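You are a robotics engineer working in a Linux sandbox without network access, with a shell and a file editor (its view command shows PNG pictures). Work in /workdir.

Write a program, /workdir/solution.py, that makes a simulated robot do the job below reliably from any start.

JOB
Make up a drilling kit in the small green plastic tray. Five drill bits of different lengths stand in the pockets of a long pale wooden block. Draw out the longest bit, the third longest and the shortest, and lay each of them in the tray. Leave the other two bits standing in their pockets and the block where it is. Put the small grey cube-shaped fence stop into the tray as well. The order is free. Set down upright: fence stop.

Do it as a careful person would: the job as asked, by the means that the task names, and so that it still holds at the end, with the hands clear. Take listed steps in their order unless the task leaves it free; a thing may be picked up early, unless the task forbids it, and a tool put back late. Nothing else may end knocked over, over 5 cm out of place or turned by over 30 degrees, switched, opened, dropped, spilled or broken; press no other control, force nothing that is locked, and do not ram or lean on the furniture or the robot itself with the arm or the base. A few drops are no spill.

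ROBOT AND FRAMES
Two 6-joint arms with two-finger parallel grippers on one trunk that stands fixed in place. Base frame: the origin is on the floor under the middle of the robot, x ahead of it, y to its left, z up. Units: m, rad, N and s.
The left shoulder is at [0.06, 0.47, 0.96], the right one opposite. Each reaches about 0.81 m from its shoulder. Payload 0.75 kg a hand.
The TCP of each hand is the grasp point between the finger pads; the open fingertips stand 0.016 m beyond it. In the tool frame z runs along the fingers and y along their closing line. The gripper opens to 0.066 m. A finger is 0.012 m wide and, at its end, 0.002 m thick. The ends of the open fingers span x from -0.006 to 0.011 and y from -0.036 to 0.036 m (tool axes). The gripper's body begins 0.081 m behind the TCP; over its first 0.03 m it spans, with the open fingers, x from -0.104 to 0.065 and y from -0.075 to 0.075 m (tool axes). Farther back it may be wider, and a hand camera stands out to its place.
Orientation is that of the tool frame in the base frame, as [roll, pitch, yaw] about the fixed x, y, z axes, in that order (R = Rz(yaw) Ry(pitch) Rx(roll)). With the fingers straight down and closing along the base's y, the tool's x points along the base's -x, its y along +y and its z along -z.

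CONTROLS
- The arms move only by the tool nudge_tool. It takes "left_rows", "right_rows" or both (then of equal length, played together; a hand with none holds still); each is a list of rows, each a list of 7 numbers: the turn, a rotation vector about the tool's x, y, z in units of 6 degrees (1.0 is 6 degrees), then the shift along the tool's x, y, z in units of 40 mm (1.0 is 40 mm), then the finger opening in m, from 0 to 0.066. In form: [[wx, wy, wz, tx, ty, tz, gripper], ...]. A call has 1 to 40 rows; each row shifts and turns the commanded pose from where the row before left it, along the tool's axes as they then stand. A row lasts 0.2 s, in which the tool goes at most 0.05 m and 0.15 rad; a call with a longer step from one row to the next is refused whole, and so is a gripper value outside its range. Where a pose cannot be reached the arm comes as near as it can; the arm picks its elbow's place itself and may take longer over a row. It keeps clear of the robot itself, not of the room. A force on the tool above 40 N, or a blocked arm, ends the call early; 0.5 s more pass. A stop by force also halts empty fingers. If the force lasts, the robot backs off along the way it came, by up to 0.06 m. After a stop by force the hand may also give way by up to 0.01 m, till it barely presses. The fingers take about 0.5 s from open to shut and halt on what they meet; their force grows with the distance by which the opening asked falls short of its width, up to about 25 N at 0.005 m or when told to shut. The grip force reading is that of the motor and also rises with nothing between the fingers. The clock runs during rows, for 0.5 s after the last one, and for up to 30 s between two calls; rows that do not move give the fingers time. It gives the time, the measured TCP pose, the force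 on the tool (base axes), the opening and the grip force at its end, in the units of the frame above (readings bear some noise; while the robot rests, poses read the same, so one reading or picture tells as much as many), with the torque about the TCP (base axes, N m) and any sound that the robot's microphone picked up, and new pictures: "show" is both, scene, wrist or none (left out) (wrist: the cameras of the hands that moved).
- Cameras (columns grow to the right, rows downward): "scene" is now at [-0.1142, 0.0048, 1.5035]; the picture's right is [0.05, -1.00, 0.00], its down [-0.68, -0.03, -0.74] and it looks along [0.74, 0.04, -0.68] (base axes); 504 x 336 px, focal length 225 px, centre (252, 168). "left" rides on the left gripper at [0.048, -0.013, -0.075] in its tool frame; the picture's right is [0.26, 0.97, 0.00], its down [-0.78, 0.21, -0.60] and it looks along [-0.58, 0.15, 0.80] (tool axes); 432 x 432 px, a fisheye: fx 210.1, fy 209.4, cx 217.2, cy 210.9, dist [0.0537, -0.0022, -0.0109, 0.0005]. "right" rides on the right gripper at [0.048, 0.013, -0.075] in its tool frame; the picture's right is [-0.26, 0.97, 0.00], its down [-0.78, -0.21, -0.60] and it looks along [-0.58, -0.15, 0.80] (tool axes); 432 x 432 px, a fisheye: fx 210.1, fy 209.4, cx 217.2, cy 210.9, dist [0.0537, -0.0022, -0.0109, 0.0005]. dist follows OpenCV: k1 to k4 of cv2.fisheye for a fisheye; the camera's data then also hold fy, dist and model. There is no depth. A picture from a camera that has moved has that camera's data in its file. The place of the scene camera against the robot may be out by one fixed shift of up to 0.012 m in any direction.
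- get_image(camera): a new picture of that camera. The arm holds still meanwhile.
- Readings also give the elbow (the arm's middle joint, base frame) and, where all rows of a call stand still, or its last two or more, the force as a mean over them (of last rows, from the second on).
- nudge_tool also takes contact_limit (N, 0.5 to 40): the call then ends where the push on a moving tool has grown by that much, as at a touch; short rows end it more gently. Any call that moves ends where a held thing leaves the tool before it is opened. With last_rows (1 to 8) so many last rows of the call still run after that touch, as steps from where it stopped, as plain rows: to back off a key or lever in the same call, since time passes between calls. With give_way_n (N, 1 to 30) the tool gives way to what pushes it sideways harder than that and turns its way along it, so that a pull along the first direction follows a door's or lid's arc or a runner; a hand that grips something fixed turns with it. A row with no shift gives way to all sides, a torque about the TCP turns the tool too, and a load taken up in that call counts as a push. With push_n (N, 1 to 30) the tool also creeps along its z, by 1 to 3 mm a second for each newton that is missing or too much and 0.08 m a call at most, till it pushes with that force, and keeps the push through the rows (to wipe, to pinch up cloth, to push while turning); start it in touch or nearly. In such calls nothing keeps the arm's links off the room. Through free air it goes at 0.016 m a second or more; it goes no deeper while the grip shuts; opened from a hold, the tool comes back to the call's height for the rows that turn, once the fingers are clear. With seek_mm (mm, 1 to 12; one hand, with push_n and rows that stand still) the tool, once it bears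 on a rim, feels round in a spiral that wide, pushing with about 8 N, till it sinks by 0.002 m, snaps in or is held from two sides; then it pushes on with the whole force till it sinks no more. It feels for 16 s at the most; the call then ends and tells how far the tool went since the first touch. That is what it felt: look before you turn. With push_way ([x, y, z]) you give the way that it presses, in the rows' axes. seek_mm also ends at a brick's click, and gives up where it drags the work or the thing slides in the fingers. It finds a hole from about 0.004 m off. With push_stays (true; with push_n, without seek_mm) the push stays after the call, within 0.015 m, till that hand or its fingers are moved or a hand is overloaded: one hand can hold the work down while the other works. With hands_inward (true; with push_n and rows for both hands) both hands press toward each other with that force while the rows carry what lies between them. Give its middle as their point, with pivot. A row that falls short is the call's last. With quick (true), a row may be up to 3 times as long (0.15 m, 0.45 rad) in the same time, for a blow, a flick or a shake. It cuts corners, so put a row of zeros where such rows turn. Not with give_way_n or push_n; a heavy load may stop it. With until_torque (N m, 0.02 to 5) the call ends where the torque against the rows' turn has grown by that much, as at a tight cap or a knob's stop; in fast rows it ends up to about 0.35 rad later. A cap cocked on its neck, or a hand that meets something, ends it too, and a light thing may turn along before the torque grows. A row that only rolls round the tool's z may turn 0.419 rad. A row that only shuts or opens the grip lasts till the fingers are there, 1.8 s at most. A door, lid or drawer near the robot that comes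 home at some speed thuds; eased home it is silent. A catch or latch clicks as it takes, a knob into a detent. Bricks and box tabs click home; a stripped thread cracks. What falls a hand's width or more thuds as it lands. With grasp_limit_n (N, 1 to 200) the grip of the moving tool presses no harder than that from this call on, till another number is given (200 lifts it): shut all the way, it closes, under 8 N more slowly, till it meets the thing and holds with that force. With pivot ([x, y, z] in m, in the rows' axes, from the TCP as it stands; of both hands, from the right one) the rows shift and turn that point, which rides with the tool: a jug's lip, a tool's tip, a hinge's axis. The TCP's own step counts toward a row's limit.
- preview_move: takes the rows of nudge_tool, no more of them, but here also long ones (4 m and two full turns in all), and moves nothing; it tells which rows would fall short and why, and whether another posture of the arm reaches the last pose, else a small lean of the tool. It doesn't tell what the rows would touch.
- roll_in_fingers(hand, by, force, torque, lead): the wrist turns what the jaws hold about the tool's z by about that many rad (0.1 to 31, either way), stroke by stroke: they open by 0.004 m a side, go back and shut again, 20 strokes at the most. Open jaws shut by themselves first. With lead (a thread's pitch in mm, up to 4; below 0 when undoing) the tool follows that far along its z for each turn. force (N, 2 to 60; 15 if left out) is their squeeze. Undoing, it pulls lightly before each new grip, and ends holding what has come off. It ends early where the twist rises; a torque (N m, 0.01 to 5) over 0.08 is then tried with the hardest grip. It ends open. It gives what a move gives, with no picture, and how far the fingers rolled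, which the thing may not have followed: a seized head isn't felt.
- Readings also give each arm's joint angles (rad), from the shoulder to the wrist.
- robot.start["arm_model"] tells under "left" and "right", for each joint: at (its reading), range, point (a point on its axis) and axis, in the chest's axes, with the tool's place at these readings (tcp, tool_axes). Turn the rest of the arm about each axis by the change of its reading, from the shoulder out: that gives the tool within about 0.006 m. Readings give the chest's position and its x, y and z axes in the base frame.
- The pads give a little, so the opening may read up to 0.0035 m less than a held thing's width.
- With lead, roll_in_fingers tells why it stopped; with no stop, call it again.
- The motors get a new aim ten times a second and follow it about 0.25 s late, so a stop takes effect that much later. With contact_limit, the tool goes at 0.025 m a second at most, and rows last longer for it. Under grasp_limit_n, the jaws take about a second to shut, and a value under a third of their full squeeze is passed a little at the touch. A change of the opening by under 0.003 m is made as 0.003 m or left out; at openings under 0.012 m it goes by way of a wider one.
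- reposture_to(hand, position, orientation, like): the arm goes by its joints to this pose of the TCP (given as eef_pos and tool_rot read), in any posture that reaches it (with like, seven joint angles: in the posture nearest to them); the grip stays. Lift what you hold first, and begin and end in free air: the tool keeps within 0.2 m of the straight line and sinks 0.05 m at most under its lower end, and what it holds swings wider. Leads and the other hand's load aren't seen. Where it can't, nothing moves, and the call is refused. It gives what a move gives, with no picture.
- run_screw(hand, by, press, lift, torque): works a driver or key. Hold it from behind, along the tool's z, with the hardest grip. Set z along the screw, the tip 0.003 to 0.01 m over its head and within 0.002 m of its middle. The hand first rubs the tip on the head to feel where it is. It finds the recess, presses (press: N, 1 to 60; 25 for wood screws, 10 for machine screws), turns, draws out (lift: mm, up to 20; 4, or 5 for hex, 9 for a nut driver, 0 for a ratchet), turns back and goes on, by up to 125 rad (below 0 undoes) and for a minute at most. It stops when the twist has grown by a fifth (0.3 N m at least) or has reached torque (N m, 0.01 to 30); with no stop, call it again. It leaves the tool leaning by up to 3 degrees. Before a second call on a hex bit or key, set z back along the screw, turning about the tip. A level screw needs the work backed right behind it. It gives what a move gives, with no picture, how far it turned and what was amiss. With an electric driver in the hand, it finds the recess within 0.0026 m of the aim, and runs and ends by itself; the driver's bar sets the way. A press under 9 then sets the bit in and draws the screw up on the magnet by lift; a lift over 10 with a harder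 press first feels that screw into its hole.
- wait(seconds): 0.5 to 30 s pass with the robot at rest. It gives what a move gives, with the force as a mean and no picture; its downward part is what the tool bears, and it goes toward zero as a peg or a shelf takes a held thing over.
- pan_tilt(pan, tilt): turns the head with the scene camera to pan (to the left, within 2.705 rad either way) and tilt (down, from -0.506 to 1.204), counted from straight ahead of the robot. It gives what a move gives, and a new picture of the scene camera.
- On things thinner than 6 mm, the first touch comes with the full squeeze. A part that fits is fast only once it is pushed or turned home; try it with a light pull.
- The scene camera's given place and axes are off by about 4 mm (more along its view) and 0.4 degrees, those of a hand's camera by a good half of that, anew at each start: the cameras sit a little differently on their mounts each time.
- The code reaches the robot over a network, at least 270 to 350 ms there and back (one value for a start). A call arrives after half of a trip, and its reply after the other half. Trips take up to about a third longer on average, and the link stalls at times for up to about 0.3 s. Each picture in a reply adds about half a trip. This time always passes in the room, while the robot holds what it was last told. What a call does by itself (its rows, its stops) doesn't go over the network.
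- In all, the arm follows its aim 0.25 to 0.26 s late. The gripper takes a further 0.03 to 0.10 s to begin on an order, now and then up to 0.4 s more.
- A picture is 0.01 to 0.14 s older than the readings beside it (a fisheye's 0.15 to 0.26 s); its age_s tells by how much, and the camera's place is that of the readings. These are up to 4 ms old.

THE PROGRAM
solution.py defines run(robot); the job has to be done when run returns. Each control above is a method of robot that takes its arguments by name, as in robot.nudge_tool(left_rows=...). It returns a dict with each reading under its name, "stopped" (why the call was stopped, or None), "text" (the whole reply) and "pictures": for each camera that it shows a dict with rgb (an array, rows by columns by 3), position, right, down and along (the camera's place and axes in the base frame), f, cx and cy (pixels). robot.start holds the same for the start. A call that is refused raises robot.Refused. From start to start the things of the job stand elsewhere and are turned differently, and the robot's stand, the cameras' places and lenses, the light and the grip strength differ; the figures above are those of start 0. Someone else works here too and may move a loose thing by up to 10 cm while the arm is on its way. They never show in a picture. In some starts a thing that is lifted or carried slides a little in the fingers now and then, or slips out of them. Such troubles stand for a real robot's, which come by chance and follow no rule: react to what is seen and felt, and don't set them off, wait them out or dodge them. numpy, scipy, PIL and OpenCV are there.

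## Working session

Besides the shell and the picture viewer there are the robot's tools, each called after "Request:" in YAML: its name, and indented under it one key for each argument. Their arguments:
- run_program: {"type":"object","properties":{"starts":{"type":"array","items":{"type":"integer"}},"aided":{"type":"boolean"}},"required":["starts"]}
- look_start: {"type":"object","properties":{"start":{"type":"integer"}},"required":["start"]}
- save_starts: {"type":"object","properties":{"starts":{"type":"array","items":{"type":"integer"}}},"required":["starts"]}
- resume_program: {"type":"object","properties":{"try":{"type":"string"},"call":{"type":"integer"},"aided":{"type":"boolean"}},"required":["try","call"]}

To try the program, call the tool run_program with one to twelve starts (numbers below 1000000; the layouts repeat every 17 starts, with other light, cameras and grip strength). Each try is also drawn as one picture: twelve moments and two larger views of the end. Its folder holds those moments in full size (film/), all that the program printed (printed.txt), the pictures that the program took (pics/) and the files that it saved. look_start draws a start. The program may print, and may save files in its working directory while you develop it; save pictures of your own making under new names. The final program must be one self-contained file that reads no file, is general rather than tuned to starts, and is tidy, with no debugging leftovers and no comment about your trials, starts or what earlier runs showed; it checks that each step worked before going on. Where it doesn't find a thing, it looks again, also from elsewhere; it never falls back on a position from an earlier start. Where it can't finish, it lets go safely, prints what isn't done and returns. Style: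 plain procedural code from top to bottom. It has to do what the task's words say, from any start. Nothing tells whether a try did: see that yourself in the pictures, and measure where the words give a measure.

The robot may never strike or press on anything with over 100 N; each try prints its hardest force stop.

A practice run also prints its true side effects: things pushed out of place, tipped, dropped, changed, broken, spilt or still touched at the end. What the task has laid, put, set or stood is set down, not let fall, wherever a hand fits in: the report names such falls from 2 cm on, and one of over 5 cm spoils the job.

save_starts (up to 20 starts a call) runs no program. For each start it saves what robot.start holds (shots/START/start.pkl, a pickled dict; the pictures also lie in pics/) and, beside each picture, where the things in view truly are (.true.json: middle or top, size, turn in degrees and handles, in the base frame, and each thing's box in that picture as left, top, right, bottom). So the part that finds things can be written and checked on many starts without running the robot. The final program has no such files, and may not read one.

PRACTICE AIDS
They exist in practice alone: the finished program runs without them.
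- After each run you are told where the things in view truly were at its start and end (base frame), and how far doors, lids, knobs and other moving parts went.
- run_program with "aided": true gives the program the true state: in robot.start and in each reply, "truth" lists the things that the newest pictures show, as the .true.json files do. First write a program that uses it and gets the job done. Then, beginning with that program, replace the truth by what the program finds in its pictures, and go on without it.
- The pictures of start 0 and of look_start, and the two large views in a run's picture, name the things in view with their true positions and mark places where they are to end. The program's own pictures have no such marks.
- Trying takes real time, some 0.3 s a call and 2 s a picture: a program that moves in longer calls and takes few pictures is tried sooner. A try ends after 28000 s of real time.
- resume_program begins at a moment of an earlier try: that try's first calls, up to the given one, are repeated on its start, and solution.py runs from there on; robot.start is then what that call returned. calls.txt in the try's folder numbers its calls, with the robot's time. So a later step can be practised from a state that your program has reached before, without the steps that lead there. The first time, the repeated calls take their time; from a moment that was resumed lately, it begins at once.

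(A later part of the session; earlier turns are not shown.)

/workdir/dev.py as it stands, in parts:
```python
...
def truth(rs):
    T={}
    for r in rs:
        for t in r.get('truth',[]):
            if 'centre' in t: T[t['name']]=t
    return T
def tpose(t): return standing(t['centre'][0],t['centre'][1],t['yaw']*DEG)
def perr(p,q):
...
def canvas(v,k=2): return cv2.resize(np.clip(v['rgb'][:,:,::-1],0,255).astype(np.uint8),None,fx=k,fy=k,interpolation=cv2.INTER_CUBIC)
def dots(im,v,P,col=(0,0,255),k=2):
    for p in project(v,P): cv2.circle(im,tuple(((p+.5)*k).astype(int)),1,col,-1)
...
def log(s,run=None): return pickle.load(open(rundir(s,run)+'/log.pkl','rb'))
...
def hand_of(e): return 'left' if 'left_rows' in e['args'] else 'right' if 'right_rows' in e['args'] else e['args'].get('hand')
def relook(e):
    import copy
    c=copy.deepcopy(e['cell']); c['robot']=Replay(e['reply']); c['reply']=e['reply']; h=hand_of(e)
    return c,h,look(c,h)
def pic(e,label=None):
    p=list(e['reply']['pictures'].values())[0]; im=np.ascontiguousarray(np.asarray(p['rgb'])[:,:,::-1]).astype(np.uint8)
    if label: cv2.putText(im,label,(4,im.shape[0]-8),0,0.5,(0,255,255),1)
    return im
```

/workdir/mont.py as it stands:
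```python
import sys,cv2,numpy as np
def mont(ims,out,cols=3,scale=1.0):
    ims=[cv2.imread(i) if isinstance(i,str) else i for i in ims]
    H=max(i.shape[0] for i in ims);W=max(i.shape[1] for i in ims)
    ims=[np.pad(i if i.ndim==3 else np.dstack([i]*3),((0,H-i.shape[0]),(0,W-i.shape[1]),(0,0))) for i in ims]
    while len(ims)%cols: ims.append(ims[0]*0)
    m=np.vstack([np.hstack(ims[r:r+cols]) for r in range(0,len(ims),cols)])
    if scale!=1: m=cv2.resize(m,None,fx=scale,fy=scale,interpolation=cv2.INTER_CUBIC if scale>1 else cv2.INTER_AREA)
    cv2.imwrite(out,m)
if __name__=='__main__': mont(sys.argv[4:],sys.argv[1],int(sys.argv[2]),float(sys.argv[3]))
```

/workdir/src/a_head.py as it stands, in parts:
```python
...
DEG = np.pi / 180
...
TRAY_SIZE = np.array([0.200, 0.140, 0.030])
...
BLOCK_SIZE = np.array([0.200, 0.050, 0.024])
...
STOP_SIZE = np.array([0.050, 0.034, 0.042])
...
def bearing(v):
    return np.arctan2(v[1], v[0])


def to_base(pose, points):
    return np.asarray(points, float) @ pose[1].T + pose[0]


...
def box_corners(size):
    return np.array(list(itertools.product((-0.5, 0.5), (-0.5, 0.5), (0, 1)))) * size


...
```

Request:
run_program:
  starts: [1,4]
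  aided: true

```text
start 1: the program ran to its end; ended at 287 s after 152 calls; force stops 0; side effects: none; picture: runs/005_start1/film.png
truly, at the start (base frame, m): 10 mm drill bit middle [0.502, 0.05, 0.924], turned -135.0 degrees; kit tray top [0.424, -0.099, 0.866], turned -45.0 degrees; 6 mm drill bit middle [0.544, 0.092, 0.912], turned -135.0 degrees; fence stop middle [0.555, -0.269, 0.884], turned 45.0 degrees; kit tray middle [0.424, -0.099, 0.877], turned -45.0 degrees; 8 mm drill bit middle [0.523, 0.071, 0.918], turned -135.0 degrees; drill bit block middle [0.544, 0.092, 0.872], turned -135.0 degrees
truly, at the end (base frame, m): 10 mm drill bit middle [0.435, -0.075, 0.87], turned 46.0 degrees; kit tray top [0.424, -0.1, 0.866], turned -44.0 degrees; 6 mm drill bit middle [0.406, -0.086, 0.869], turned 45.0 degrees; 4 mm drill bit middle [0.385, -0.104, 0.869], turned 44.0 degrees; fence stop middle [0.458, -0.144, 0.888], turned 136.0 degrees
{1: np.float64(0.08500000000000005), 2: np.float64(0.09100000000000005), 3: np.float64(0.09800000000000006), 4: np.float64(0.10900000000000007), 5: np.float64(0.12300000000000008)}
calls 152 pictures 52

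start 4: the program ran to its end; ended at 227 s after 109 calls; force stops 0; side effects: none; picture: runs/005_start4/film.png
truly, at the start (base frame, m): 10 mm drill bit middle [0.573, 0.12, 0.924], turned -135.0 degrees; kit tray top [0.495, -0.028, 0.866], turned -45.0 degrees; 6 mm drill bit middle [0.615, 0.163, 0.912], turned -135.0 degrees; 4 mm drill bit middle [0.658, 0.205, 0.906], turned -135.0 degrees; fence stop middle [0.582, -0.165, 0.884], turned -3.0 degrees; 8 mm drill bit middle [0.594, 0.142, 0.918], turned -135.0 degrees; kit tray middle [0.495, -0.028, 0.877], turned -45.0 degrees; drill bit block middle [0.615, 0.163, 0.872], turned -135.0 degrees; 5 mm drill bit middle [0.636, 0.184, 0.909], turned -135.0 degrees
truly, at the end (base frame, m): 10 mm drill bit middle [0.509, -0.005, 0.87], turned 38.0 degrees; kit tray top [0.498, -0.023, 0.866], turned -47.0 degrees; 6 mm drill bit middle [0.481, -0.005, 0.869], turned 49.0 degrees; 4 mm drill bit middle [0.646, 0.192, 0.906], turned -135.0 degrees; fence stop middle [0.656, -0.128, 0.884], turned -4.0 degrees
the fence stop is no longer where it was
the fence stop cannot be reached
the fence stop cannot be reached
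{1: np.float64(0.08300000000000005), 2: np.float64(0.09000000000000005), 3: np.float64(0.09600000000000006), 4: np.float64(0.10800000000000007), 5: np.float64(0.12000000000000008)}
the block does not show in the hand camera
calls 109 pictures 37
```

View /workdir/runs/005_start1/film.png

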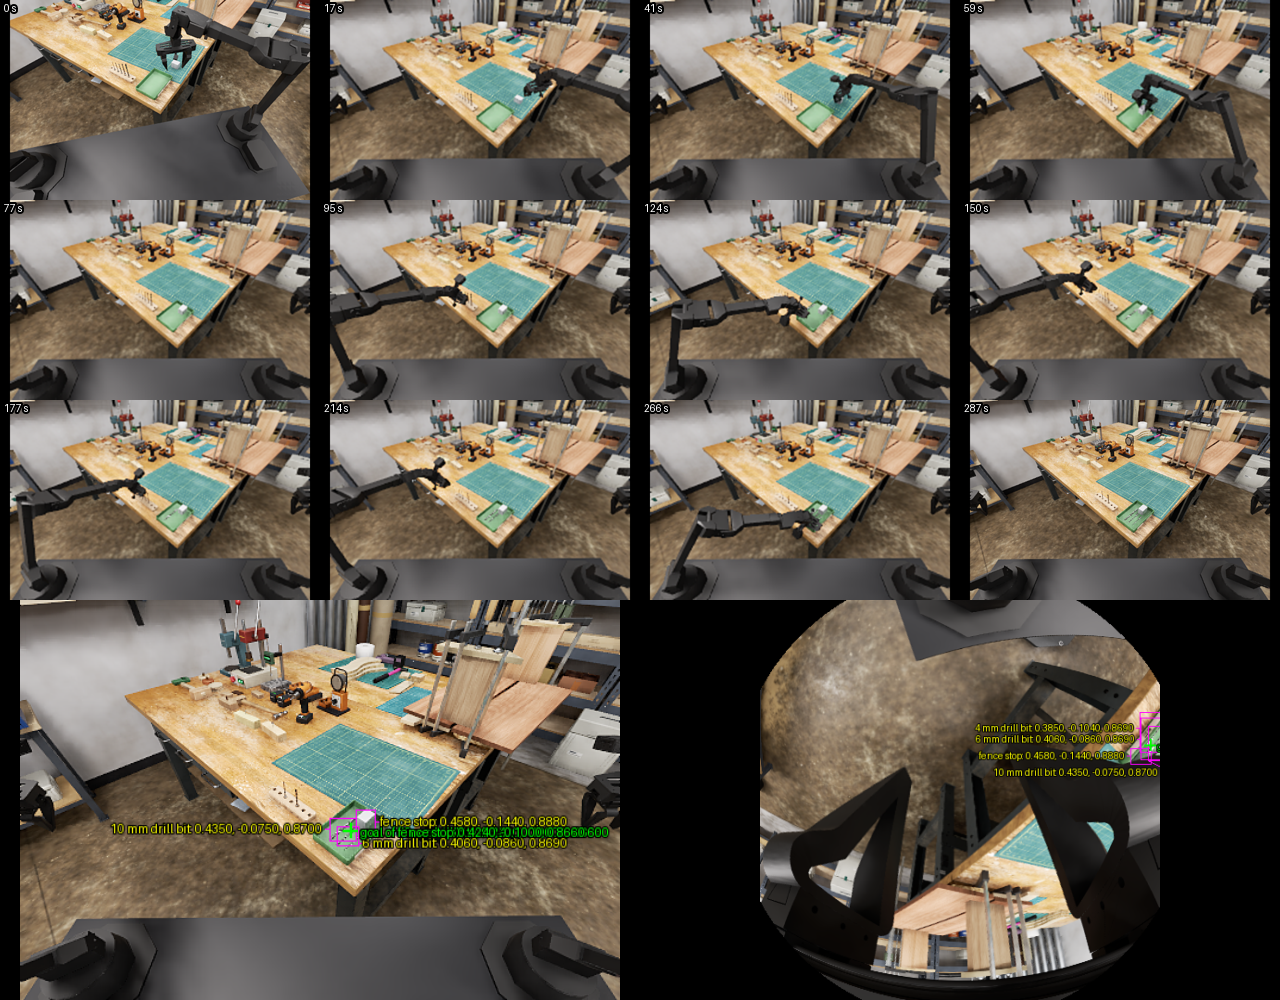

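```bash
cd /workdir && cat > show.py <<'E'
from dev import *
def fmt(n):
    name,o,t=n
    if name=='travel': return f'miss{(o[2][0]-o[1][0])*1000}'
    if name=='refine': return f'r{o}'
    if name.startswith('fit_') or name=='level_by':
        if o is None: return name+' None'
        if isinstance(o,tuple) and np.shape(o[1])==(3,3): return f'{name}{o[0]*1000}{round(bearing(o[1][:,0])/DEG)},{o[1][:2,2]/DEG}'
    if name.startswith('plan'): return name+(' None' if o is None else '')
    return f'{name} {o}'
if __name__=='__main__':
    L=log(int(sys.argv[1]),sys.argv[4] if len(sys.argv)>4 else None); a=int(sys.argv[2]) if len(sys.argv)>2 else 1; b=int(sys.argv[3]) if len(sys.argv)>3 else len(L)
    for i,e in enumerate(L,1):
        if not a<=i<=b: continue
        h=hand_of(e); r=e['reply']; w=[x for x in e['where'] if not x.startswith(('run','put_'))]
        notes=[n for n in e['notes']]
        rs=[n for n in notes if n[0]=='refine']; notes=[n for n in notes if n[0]!='refine']
        print(i,'>'.join(x.split(':')[0] if k else x for k,x in enumerate(w[-3:])),(f"g{r[h+'_finger_gap']*1000:.0f}" if h else ''),r['stopped'] or '',' '.join(fmt(n) for n in notes if n[0]!='plan_setting_down'),max([n[1] for n in rs[1:]]) if len(rs)>1 else '')
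E
python3 show.py 1 1 100 | cut -c1-200
```

```text
1 look_over_bench:719>park>swing_to g66   
2 look_over_bench:719>park>swing_to g66   
3 look_over_bench:720    
4 swing_to:574 g66   
5 look:662 g66  fit_tray[434.2 -84.6 861.2]-43,[3.7 3.4] level_by[446.1 -73.4 863.5]-43,[1.5 1.5] (141, 0.8)
6 grip_stop:794>set_gap g66   
7 grip_stop:795>move_to>travel g66  miss[-0.5  0.4  0.5] 
8 grip_stop:796>look g66  fit_stop[ 572.6 -255.9  861.6]46,[-0.8 -0.7] plan_stop_grip (166, 1.0)
9 grip_stop:806>move_to>travel g66  miss[-0.2  0.3 -1.9] 
10 grip_stop:807>look g66  fit_stop[ 569.1 -257.9  849. ]47,[ 1.4 -3.1] (147, 0.89)
11 grip_stop:806>move_to>travel g66  miss[0.1 0.8 0.3] 
12 grip_stop:807>look g66  fit_stop[ 569.2 -261.   850.3]46,[-1.8 -1.6] (130, 0.78)
13 grip_stop:806>move_to>travel g66  miss[ 0.2 -1.5 -6.7] 
14 grip_stop:806>move_to>travel g66  miss[ 0.  -0.5 -3.1] 
15 grip_stop:806>move_to>travel g66  miss[ 0.9 -0.1  2.3] 
16 grip_stop:806>move_to>travel g66  miss[-0.6 -0.2  0.6] 
17 grip_stop:807>look g66  fit_stop[ 567.6 -259.4  852.3]-132,[ 0.1 -5.3] (132, 0.8)
18 grip_stop:806>move_to>travel g66  miss[1.7 1.5 6.6] 
19 grip_stop:806>move_to>travel g66  miss[0.9 1.1 0. ] 
20 grip_stop:807>look g66  fit_stop[ 565.3 -264.7  850.8]45,[-3.4 -0.7] (156, 0.96)
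21 grip_stop:806>move_to>travel g66  miss[-0.9 -2.5 -7.1] 
22 grip_stop:806>move_to>travel g66  miss[-0.9 -0.5 -0.8] 
23 grip_stop:807>look g66  fit_stop[ 564.4 -263.2  853.6]-134,[-3.5 -0. ] (157, 0.97)
24 grip_stop:815>set_gap g41   
25 look:662 g41   
26 move_to:637>travel g41  miss[-2.2  1.2 -4.4] 
27 look:662 g41   
28 move_to:637>travel g41  miss[ 0.8 -0.9  5.4] 
29 move_to:637>travel g41  miss[0.7 0.2 0.7] 
30 look:662 g41  fit_tray[439.6 -82.5 843.9]-45,[-1.   1.2] level_by[434.6 -75.9 860.2]-46,[-0.1 -0.1] 
31 move_to:637>travel g41  miss[ 0.4 -0.4 -1.5] 
32 look:662 g41   
33 travel:631 g41  miss[0.8 1.8 7.5] 
34 look:662 g41   
35 set_gap:648 g55   
36 look:662 g55   
37 move_to:637>travel g55  miss[ -1.   -1.7 -13.4] 
38 move_to:637>travel g55  miss[-0.1 -0.2 -1. ] 
39 look:662 g55   
40 park:654>swing_to g55   
41 measure_bits:849>set_gap g66   
42 measure_bits:852>swing_to g66   
43 measure_bits:853>look g66  fit_block[531.7  93.  850.8]-129,[2.8 2.9] bit_tops [0.0, np.float64(0.08900000000000005), np.float64(0.09500000000000006), np.float64(0.10200000000000006), np.float64(0.
44 move_to:637>travel g66  miss[ 0.5 -0.2  1.7] 
45 draw_bit:880>set_gap g20   
46 draw_bit:881>move_to>travel g20  miss[-0.1  0.2  1. ] 
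47 draw_bit:882>see_block>look g20  fit_block[550.6 106.8 855.7]-133,[1.5 0.6] level_by[555.5 105.  861.1]-134,[ 0.1 -0. ] (125, 0.98)
48 draw_bit:885>move_to>travel g20  miss[-0.8 -0.4 -1. ] 
49 draw_bit:885>move_to>travel g20  miss[-0.1  0.1 -0.5] 
50 draw_bit:886>see_block>look g20  fit_block[552.9 101.5 863. ]-135,[ 1.3 -0.4] level_by[556.6 100.1 861.6]-135,[ 0.5 -0.3] (126, 1.0)
51 draw_bit:885>move_to>travel g20  miss[-0.4  0.8  1.1] 
52 draw_bit:885>move_to>travel g20  miss[ 0.3 -0.  -0.7] 
53 draw_bit:886>see_block>look g20  fit_block[555.7 100.  862.3]-135,[ 0.9 -0.6] level_by[558.5  98.5 861.5]-135,[ 0.3 -0.2] (127, 1.0)
54 draw_bit:885>move_to>travel g20  miss[ 1.3  0.7 -1. ] 
55 draw_bit:885>move_to>travel g20  miss[-0.2 -0.8 -2. ] 
56 draw_bit:885>move_to>travel g20  miss[-0.6 -0.7 -1.4] 
57 draw_bit:885>move_to>travel g20  miss[-0.9 -0.6 -1.7] 
58 draw_bit:886>see_block>look g20  fit_block[558.3  98.7 861.6]-135,[ 0.6 -0.4] level_by[560.2  97.5 861.3]-135,[ 0.2 -0.1] (125, 0.99)
59 draw_bit:890>set_gap g9   
60 draw_bit:891>look g9   
61 draw_bit:894>move_to>travel g9  miss[ 0.3  1.3 -4.3] 
62 draw_bit:894>move_to>travel g9  miss[-0.5  0.3  0.6] 
63 draw_bit:895>look g9   
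64 draw_bit:896>move_to>travel g9  miss[-0.8  0.8  4.7] 
65 draw_bit:897>look g9   
66 lay_bit:913>move_to>travel g8  miss[ 0.6 -1.   2.6] 
67 lay_bit:914>look g8  fit_tray[439.6 -96.9 863.6]-45,[-1.3  0.8] level_by[437.4 -93.1 860.8]-45,[-0.2  0.2] 
68 lay_bit:916>move_to>travel g8  miss[-1.5  0.3 -1.1] 
69 lay_bit:917>look g8   
70 lay_bit:918>travel g8  miss[-0.2  0.7  0.5] 
71 lay_bit:919>look g8   
72 lay_bit:920>set_gap g20   
73 lay_bit:921>look g20   
74 lay_bit:922>move_to>travel g20  miss[ -1.5   0.4 -10.1] 
75 lay_bit:922>move_to>travel g20  miss[0.  0.  1.9] 
76 lay_bit:923>look g20   
77 lay_bit:924>move_to>travel g20  miss[-1.1 -0.4  1.8] 
78 move_to:637>travel g20  miss[ 0.9 -1.2  3.5] 
79 draw_bit:880>set_gap g20   
80 draw_bit:881>move_to>travel g20  miss[-0.9  1.4  3.8] 
81 draw_bit:882>see_block>look g20  fit_block[555.3  96.2 858.3]-135,[1.2 0.2] level_by[558.8  96.2 861.1]-135,[ 0.1 -0.1] (109, 0.96)
82 draw_bit:885>move_to>travel g20  miss[-0.3  0.4 -2.2] 
83 draw_bit:885>move_to>travel g20  miss[-0.6 -1.6 -1.5] 
84 draw_bit:885>move_to>travel g20  miss[ 0.1  0.6 -1.6] 
85 draw_bit:885>move_to>travel g20  miss[ 0.   1.  -2.2] 
86 draw_bit:886>see_block>look g20  fit_block[559.7  96.5 861.8]-135,[ 0.3 -0.2] level_by[560.8  96.5 861.2]-135,[ 0.1 -0.1] (99, 0.98)
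87 draw_bit:885>move_to>travel g20  miss[0.3 1.2 2.3] 
88 draw_bit:885>move_to>travel g20  miss[-0.3  0.1  1.4] 
89 draw_bit:885>move_to>travel g20  miss[ 0.7 -0.  -0.4] 
90 draw_bit:886>see_block>look g20  fit_block[560.5  96.9 860.1]-135,[ 0.1 -0.2] level_by[561.3  96.5 861. ]-135,[ 0. -0.] (106, 1.0)
91 draw_bit:890>set_gap g4   
92 draw_bit:891>look g4   
93 draw_bit:894>move_to>travel g4  miss[-0.2 -1.1 -8.2] 
94 draw_bit:894>move_to>travel g4  miss[-0.6 -1.2  0.5] 
95 draw_bit:895>look g4   
96 draw_bit:896>move_to>travel g4  miss[-0.2  0.4  6.6] 
97 draw_bit:896>move_to>travel g4  miss[ 0.7 -0.1  0.4] 
98 draw_bit:897>look g4   
99 lay_bit:913>move_to>travel g4  miss[ 0.2 -0.7 -1.5] 
100 lay_bit:914>look g4  fit_tray[439.8 -96.6 860.3]-45,[-1.2  0.6] level_by[437.9 -93.3 860.7]-45,[-0.3  0.3] 
```

```bash
cd /workdir && cat > pics.py <<'E'
from dev import *
s=int(sys.argv[1]); L=log(s,os.environ.get('RUN')); cols=int(sys.argv[2]); scale=float(sys.argv[3])
idx=[]
for a in sys.argv[4:]:
    if '-' in a: x,y=map(int,a.split('-')); idx+=range(x,min(y,len(L))+1)
    else: idx.append(int(a))
mont([pic(L[i-1],f"{i} {[w for w in L[i-1]['where'] if not w.startswith(('look:','see_'))][-1]}") for i in idx if L[i-1]['reply'].get('pictures')],'my/m.png',cols,scale)
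E
python3 pics.py 1 5 0.8 5-39 ; cp my/m.png my/m1.png; python3 show.py 4 | cut -c1-190 | grep -v travel
```

```text
1 look_over_bench:719>park>swing_to g66   
2 look_over_bench:719>park>swing_to g66   
3 look_over_bench:720    
4 swing_to:574 g66   
5 look:662 g66  fit_tray[505.5 -22.3 853.5]-50,[6.3 3. ] level_by[526.5  -5.8 863.8]-48,[1.6 1.3] (152, 0.89)
6 grip_stop:794>set_gap g66   
8 grip_stop:796>look g66  fit_stop[ 608.9 -153.3  860. ]-4,[-0.8 -1.3] plan_stop_grip (166, 1.0)
11 grip_stop:807>look g66  fit_stop[ 603.8 -159.1  854.5]47,[-3.1 -2.6] (126, 0.76)
14 grip_stop:807>look g66  fit_stop None (63, 0.38)
15 swing_to:574 g66   
16 look_over_bench:719>park>swing_to g66   
17 look_over_bench:719>park>swing_to g66   
18 look_over_bench:720    
19 swing_to:574 g66   
20 look:662 g66  fit_tray[524.2  -8.2 861.6]-47,[2.2 0.9] level_by[531.4  -2.8 861.8]-46,[0.6 0.5] (151, 0.87)
21 grip_stop:794>set_gap g66   
23 grip_stop:796>look g66  fit_stop[ 692.5 -111.8  858.7]-5,[-1.  -1.7] plan_stop_grip None (166, 1.0)
24 swing_to:574 g66   
25 look_over_bench:719>park>swing_to g66   
26 look_over_bench:719>park>swing_to g66   
27 look_over_bench:720    
28 swing_to:574 g66   
29 look:662 g66  fit_tray[531.9  -3.1 861.8]-46,[0.6 0.5] level_by[534.2  -1.  861.3]-46,[0.2 0.2] (146, 0.85)
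30 grip_stop:794>set_gap g66   
32 grip_stop:796>look g66  fit_stop[ 696.7 -110.2  857.6]-4,[-1.  -1.9] plan_stop_grip None (166, 1.0)
33 swing_to:574 g66   
34 look_over_bench:719>park>swing_to g66   
35 look_over_bench:719>park>swing_to g66   
36 look_over_bench:720    
37 measure_bits:849>set_gap g66   
38 measure_bits:852>swing_to g66   
39 measure_bits:853>look g66  fit_block[615.7 166.8 856.3]-137,[-0.6 -1. ] bit_tops [0.0, np.float64(0.08700000000000005), np.float64(0.09400000000000006), np.float64(0.10000000000000006), n
41 draw_bit:880>set_gap g20   
43 draw_bit:882>see_block>look g20  fit_block[615.  161.8 862.8]-136,[-0.4 -0.3] level_by[613.9 161.8 861.1]-135,[ 0. -0.] (124, 0.98)
45 draw_bit:886>see_block>look g20  fit_block[613.3 160.7 861.2]-135,[ 0.3 -0.2] level_by[614.6 160.7 861.1]-135,[ 0.1 -0.1] (127, 1.0)
48 draw_bit:886>see_block>look g20  fit_block[615. 161. 861.]-135,[ 0.2 -0.1] level_by[615.6 160.9 861.1]-135,[ 0. -0.] (126, 1.0)
49 draw_bit:890>set_gap g9   
50 draw_bit:891>look g9   
53 draw_bit:895>look g9   
56 draw_bit:897>look g9   
58 lay_bit:914>look g9  fit_tray[498.4 -35.8 859. ]-45,[-0.3  1.2] level_by[495.2 -33.  860.6]-46,[-0.2  0.4] 
60 lay_bit:917>look g9   
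62 lay_bit:919>look g9   
63 lay_bit:920>set_gap g20   
64 lay_bit:921>look g20   
67 lay_bit:923>look g20   
70 draw_bit:880>set_gap g20   
72 draw_bit:882>see_block>look g20  fit_block[612.7 160.2 862.4]-136,[-0.1 -0.6] level_by[613.6 160.1 861.2]-135,[ 0.2 -0.2] (100, 0.98)
77 draw_bit:886>see_block>look g20  fit_block[613.6 160.9 860.5]-135,[ 0.4 -0.3] level_by[615.5 160.8 861.1]-135,[ 0.1 -0.1] (101, 0.97)
82 draw_bit:886>see_block>look g20  fit_block[615.5 159.  862.2]-135,[ 0.1 -0.2] level_by[615.8 159.  861.1]-135,[ 0.1 -0.1] (103, 0.99)
83 draw_bit:890>set_gap g5   
84 draw_bit:891>look g5   
87 draw_bit:895>look g5   
90 draw_bit:897>look g5   
92 lay_bit:914>look g5  fit_tray[496.2 -31.2 861.3]-46,[-1.1  1.6] level_by[493.  -26.1 860.6]-46,[-0.4  0.4] 
94 lay_bit:917>look g5   
96 lay_bit:919>look g5   
97 lay_bit:920>set_gap g20   
98 lay_bit:921>look g20   
101 lay_bit:923>look g20   
104 draw_bit:880>set_gap g20   
106 draw_bit:882>see_block>look g20  fit_block None (59, 0.58)
107 look_over_bench:719>park>swing_to g20   
108 look_over_bench:719>park>swing_to g66   
109 look_over_bench:720    
```

View /workdir/my/m1.png

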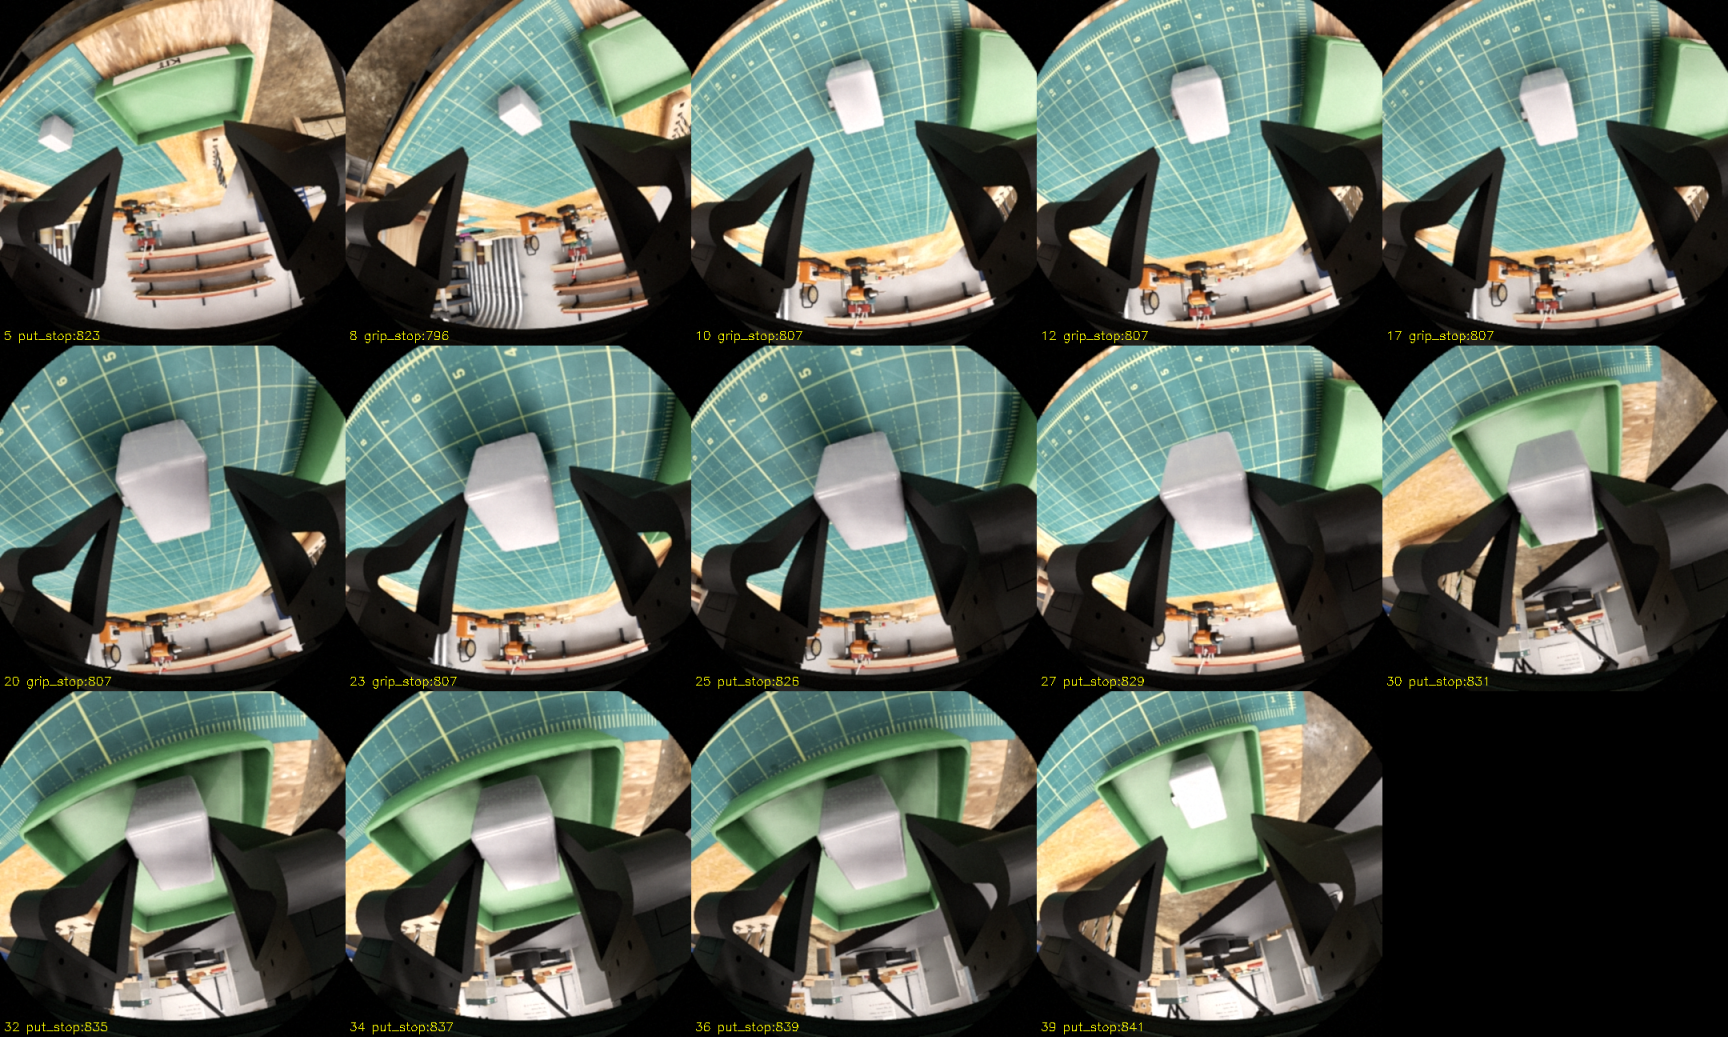

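```bash
cd /workdir && cat > t21.py <<'E'
from dev import *
ims=[]
def edges(size,z=None):
    c=box_corners(size); return np.vstack([np.linspace(a,b,25) for a,b in itertools.combinations(c,2) if (np.abs(a-b)>1e-9).sum()==1])
for s,i in ((1,5),(4,5),(4,11),(4,106)):
    L=log(s); c,h,v=relook(L[i-1]); im=canvas(v)
    for n in L[i-1]['notes']:
        if n[0]=='fit_tray': dots(im,v,to_base(n[1],edges(TRAY_SIZE)))
        if n[0]=='fit_stop': dots(im,v,to_base(n[1],edges(STOP_SIZE)))
    if i==106: dots(im,v,to_base(c['block'],edges(BLOCK_SIZE))); print(c['standing'])
    ims.append(im[:520])
mont(ims,'my/m.png',2)
E
python3 t21.py
```

```text
{1: np.float64(0.08300000000000005), 2: np.float64(0.09000000000000005), 4: np.float64(0.10800000000000007)}
```

View /workdir/my/m.png

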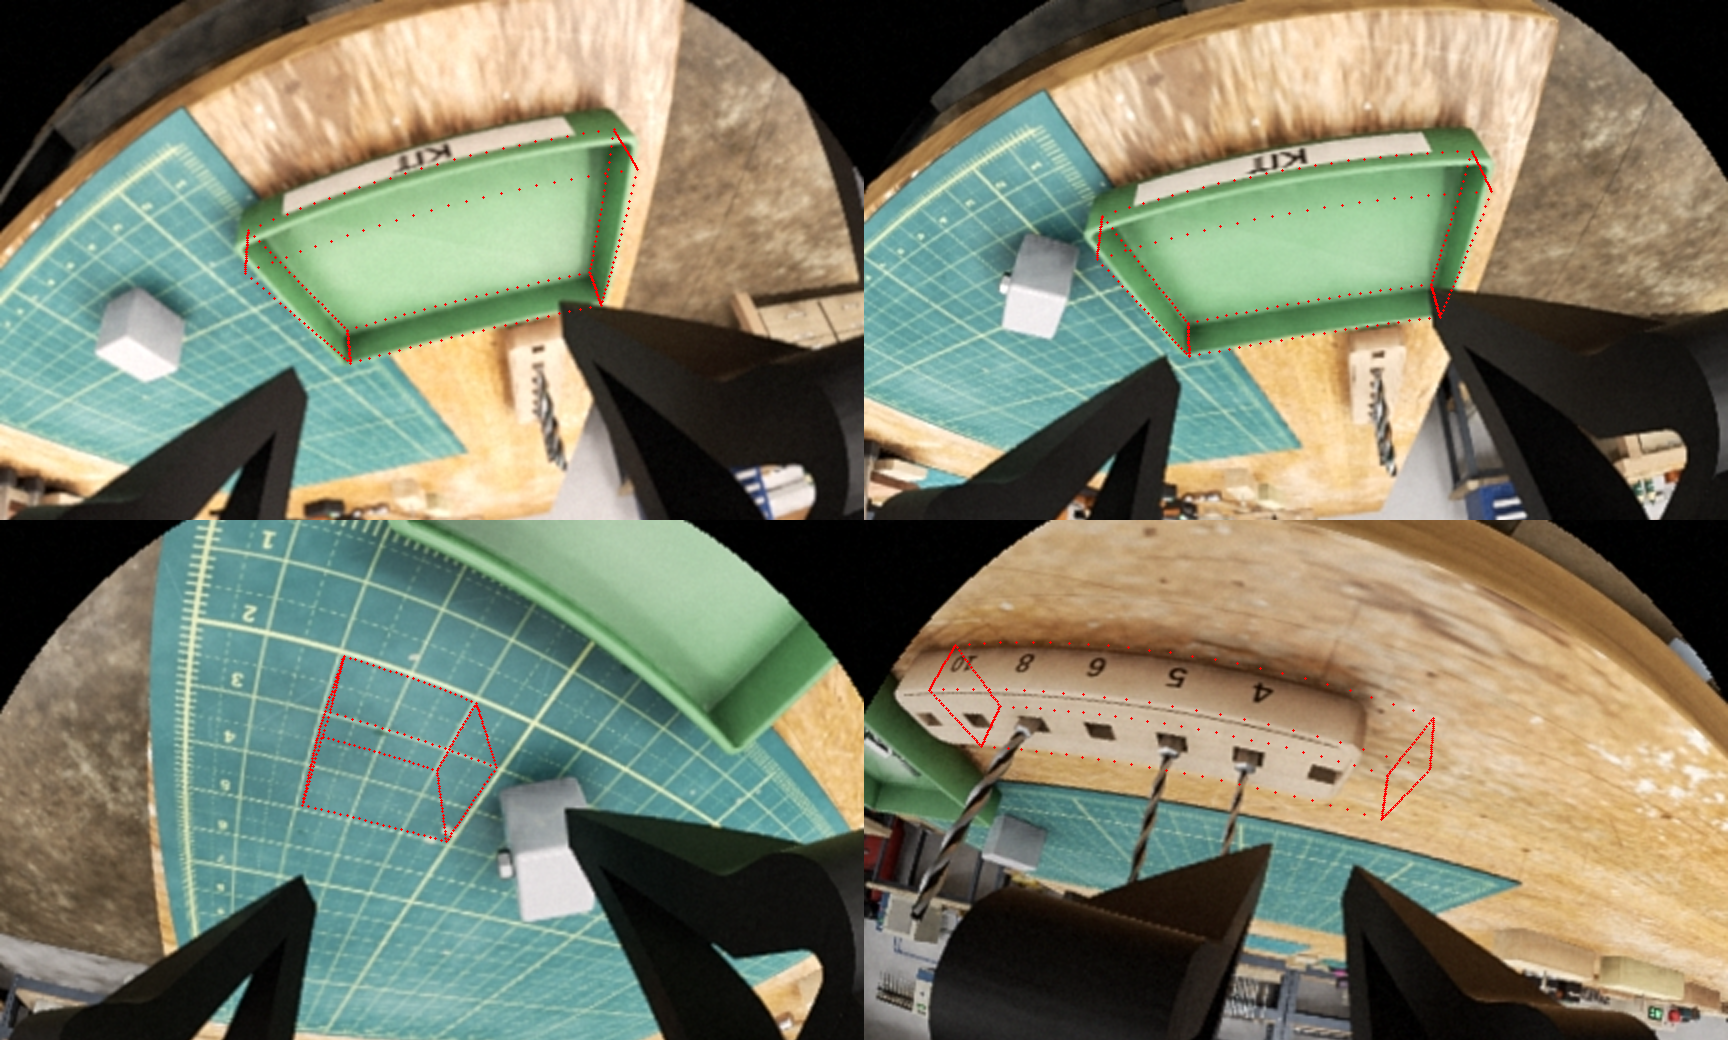

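```bash
cd /workdir && cat > moves.py <<'E'
from dev import *
for s in map(int,sys.argv[1:]):
    L=log(s,os.environ.get('RUN')); last={}; seen={}
    for i,e in enumerate(L,1):
        for n,t in truth([e['reply']]).items():
            cur=(np.array(t['centre'])*1000,t['yaw'],t['tilt'])
            if n in last and (np.abs(cur[0]-last[n][0]).max()>1.5 or abs(cur[2]-last[n][2])>1):
                print(s,f'{seen[n]}..{i}',[w for w in e['where'] if not w.startswith(('look:','see_'))][-1],n,cur[0],cur[1:],'by',cur[0]-last[n][0])
                last[n]=cur
            last.setdefault(n,cur); seen[n]=i
E
python3 moves.py 4; python3 pics.py 4 5 0.8 48-101
```

```text
4 8..9 travel:631 fence stop [ 639. -136.  884.] (-4.0, 0) by [57. 29.  0.]
4 9..10 travel:631 fence stop [ 656. -128.  884.] (-4.0, 0) by [17.  8.  0.]
4 50..51 travel:631 10 mm drill bit [572. 120. 941.] (-135.0, 1) by [-1.  0. 17.]
4 51..52 travel:631 10 mm drill bit [573. 119. 955.] (-135.0, 0) by [ 1. -1. 14.]
4 53..54 travel:631 10 mm drill bit [587. 106. 967.] (-135.0, 1) by [ 14. -13.  12.]
4 54..55 travel:631 10 mm drill bit [586. 105. 960.] (-135.0, 0) by [-1. -1. -7.]
4 56..57 travel:631 10 mm drill bit [544.  26. 926.] (39.0, 84) by [-42. -79. -34.]
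4 58..59 travel:631 10 mm drill bit [509.  -7. 880.] (39.0, 85) by [-35. -33. -46.]
4 60..61 travel:631 10 mm drill bit [508.  -7. 875.] (39.0, 86) by [-1.  0. -5.]
4 62..63 set_gap:648 10 mm drill bit [508.  -6. 870.] (38.0, 91) by [ 0.  1. -5.]
4 62..63 set_gap:648 kit tray [496. -26. 877.] (-46.0, 1) by [1. 2. 0.]
4 84..85 travel:631 6 mm drill bit [615. 164. 933.] (-135.0, 1) by [ 0.  1. 21.]
4 85..86 travel:631 6 mm drill bit [617. 164. 942.] (-135.0, 0) by [2. 0. 9.]
4 87..88 travel:631 6 mm drill bit [631. 153. 968.] (-134.0, 1) by [ 14. -11.  26.]
4 88..89 travel:631 6 mm drill bit [631. 150. 962.] (-135.0, 0) by [ 0. -3. -6.]
4 90..91 travel:631 6 mm drill bit [480. -10. 924.] (49.0, 84) by [-151. -160.  -38.]
4 90..91 travel:631 4 mm drill bit [646. 192. 906.] (-135.0, 0) by [-12. -13.   0.]
4 90..91 travel:631 8 mm drill bit [573. 128. 918.] (-123.0, 12) by [-21. -14.   0.]
4 90..91 travel:631 drill bit block [604. 150. 872.] (-135.0, 0) by [-11. -13.   0.]
4 90..91 travel:631 5 mm drill bit [625. 171. 909.] (-135.0, 0) by [-11. -13.   0.]
4 92..93 travel:631 6 mm drill bit [480.  -7. 884.] (49.0, 86) by [  0.   3. -40.]
4 94..95 travel:631 6 mm drill bit [481.  -7. 875.] (49.0, 86) by [ 1.  0. -9.]
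4 96..97 set_gap:648 6 mm drill bit [482.  -6. 869.] (50.0, 92) by [ 1.  1. -6.]
4 96..97 set_gap:648 kit tray [498. -23. 877.] (-47.0, 1) by [2. 3. 0.]
```

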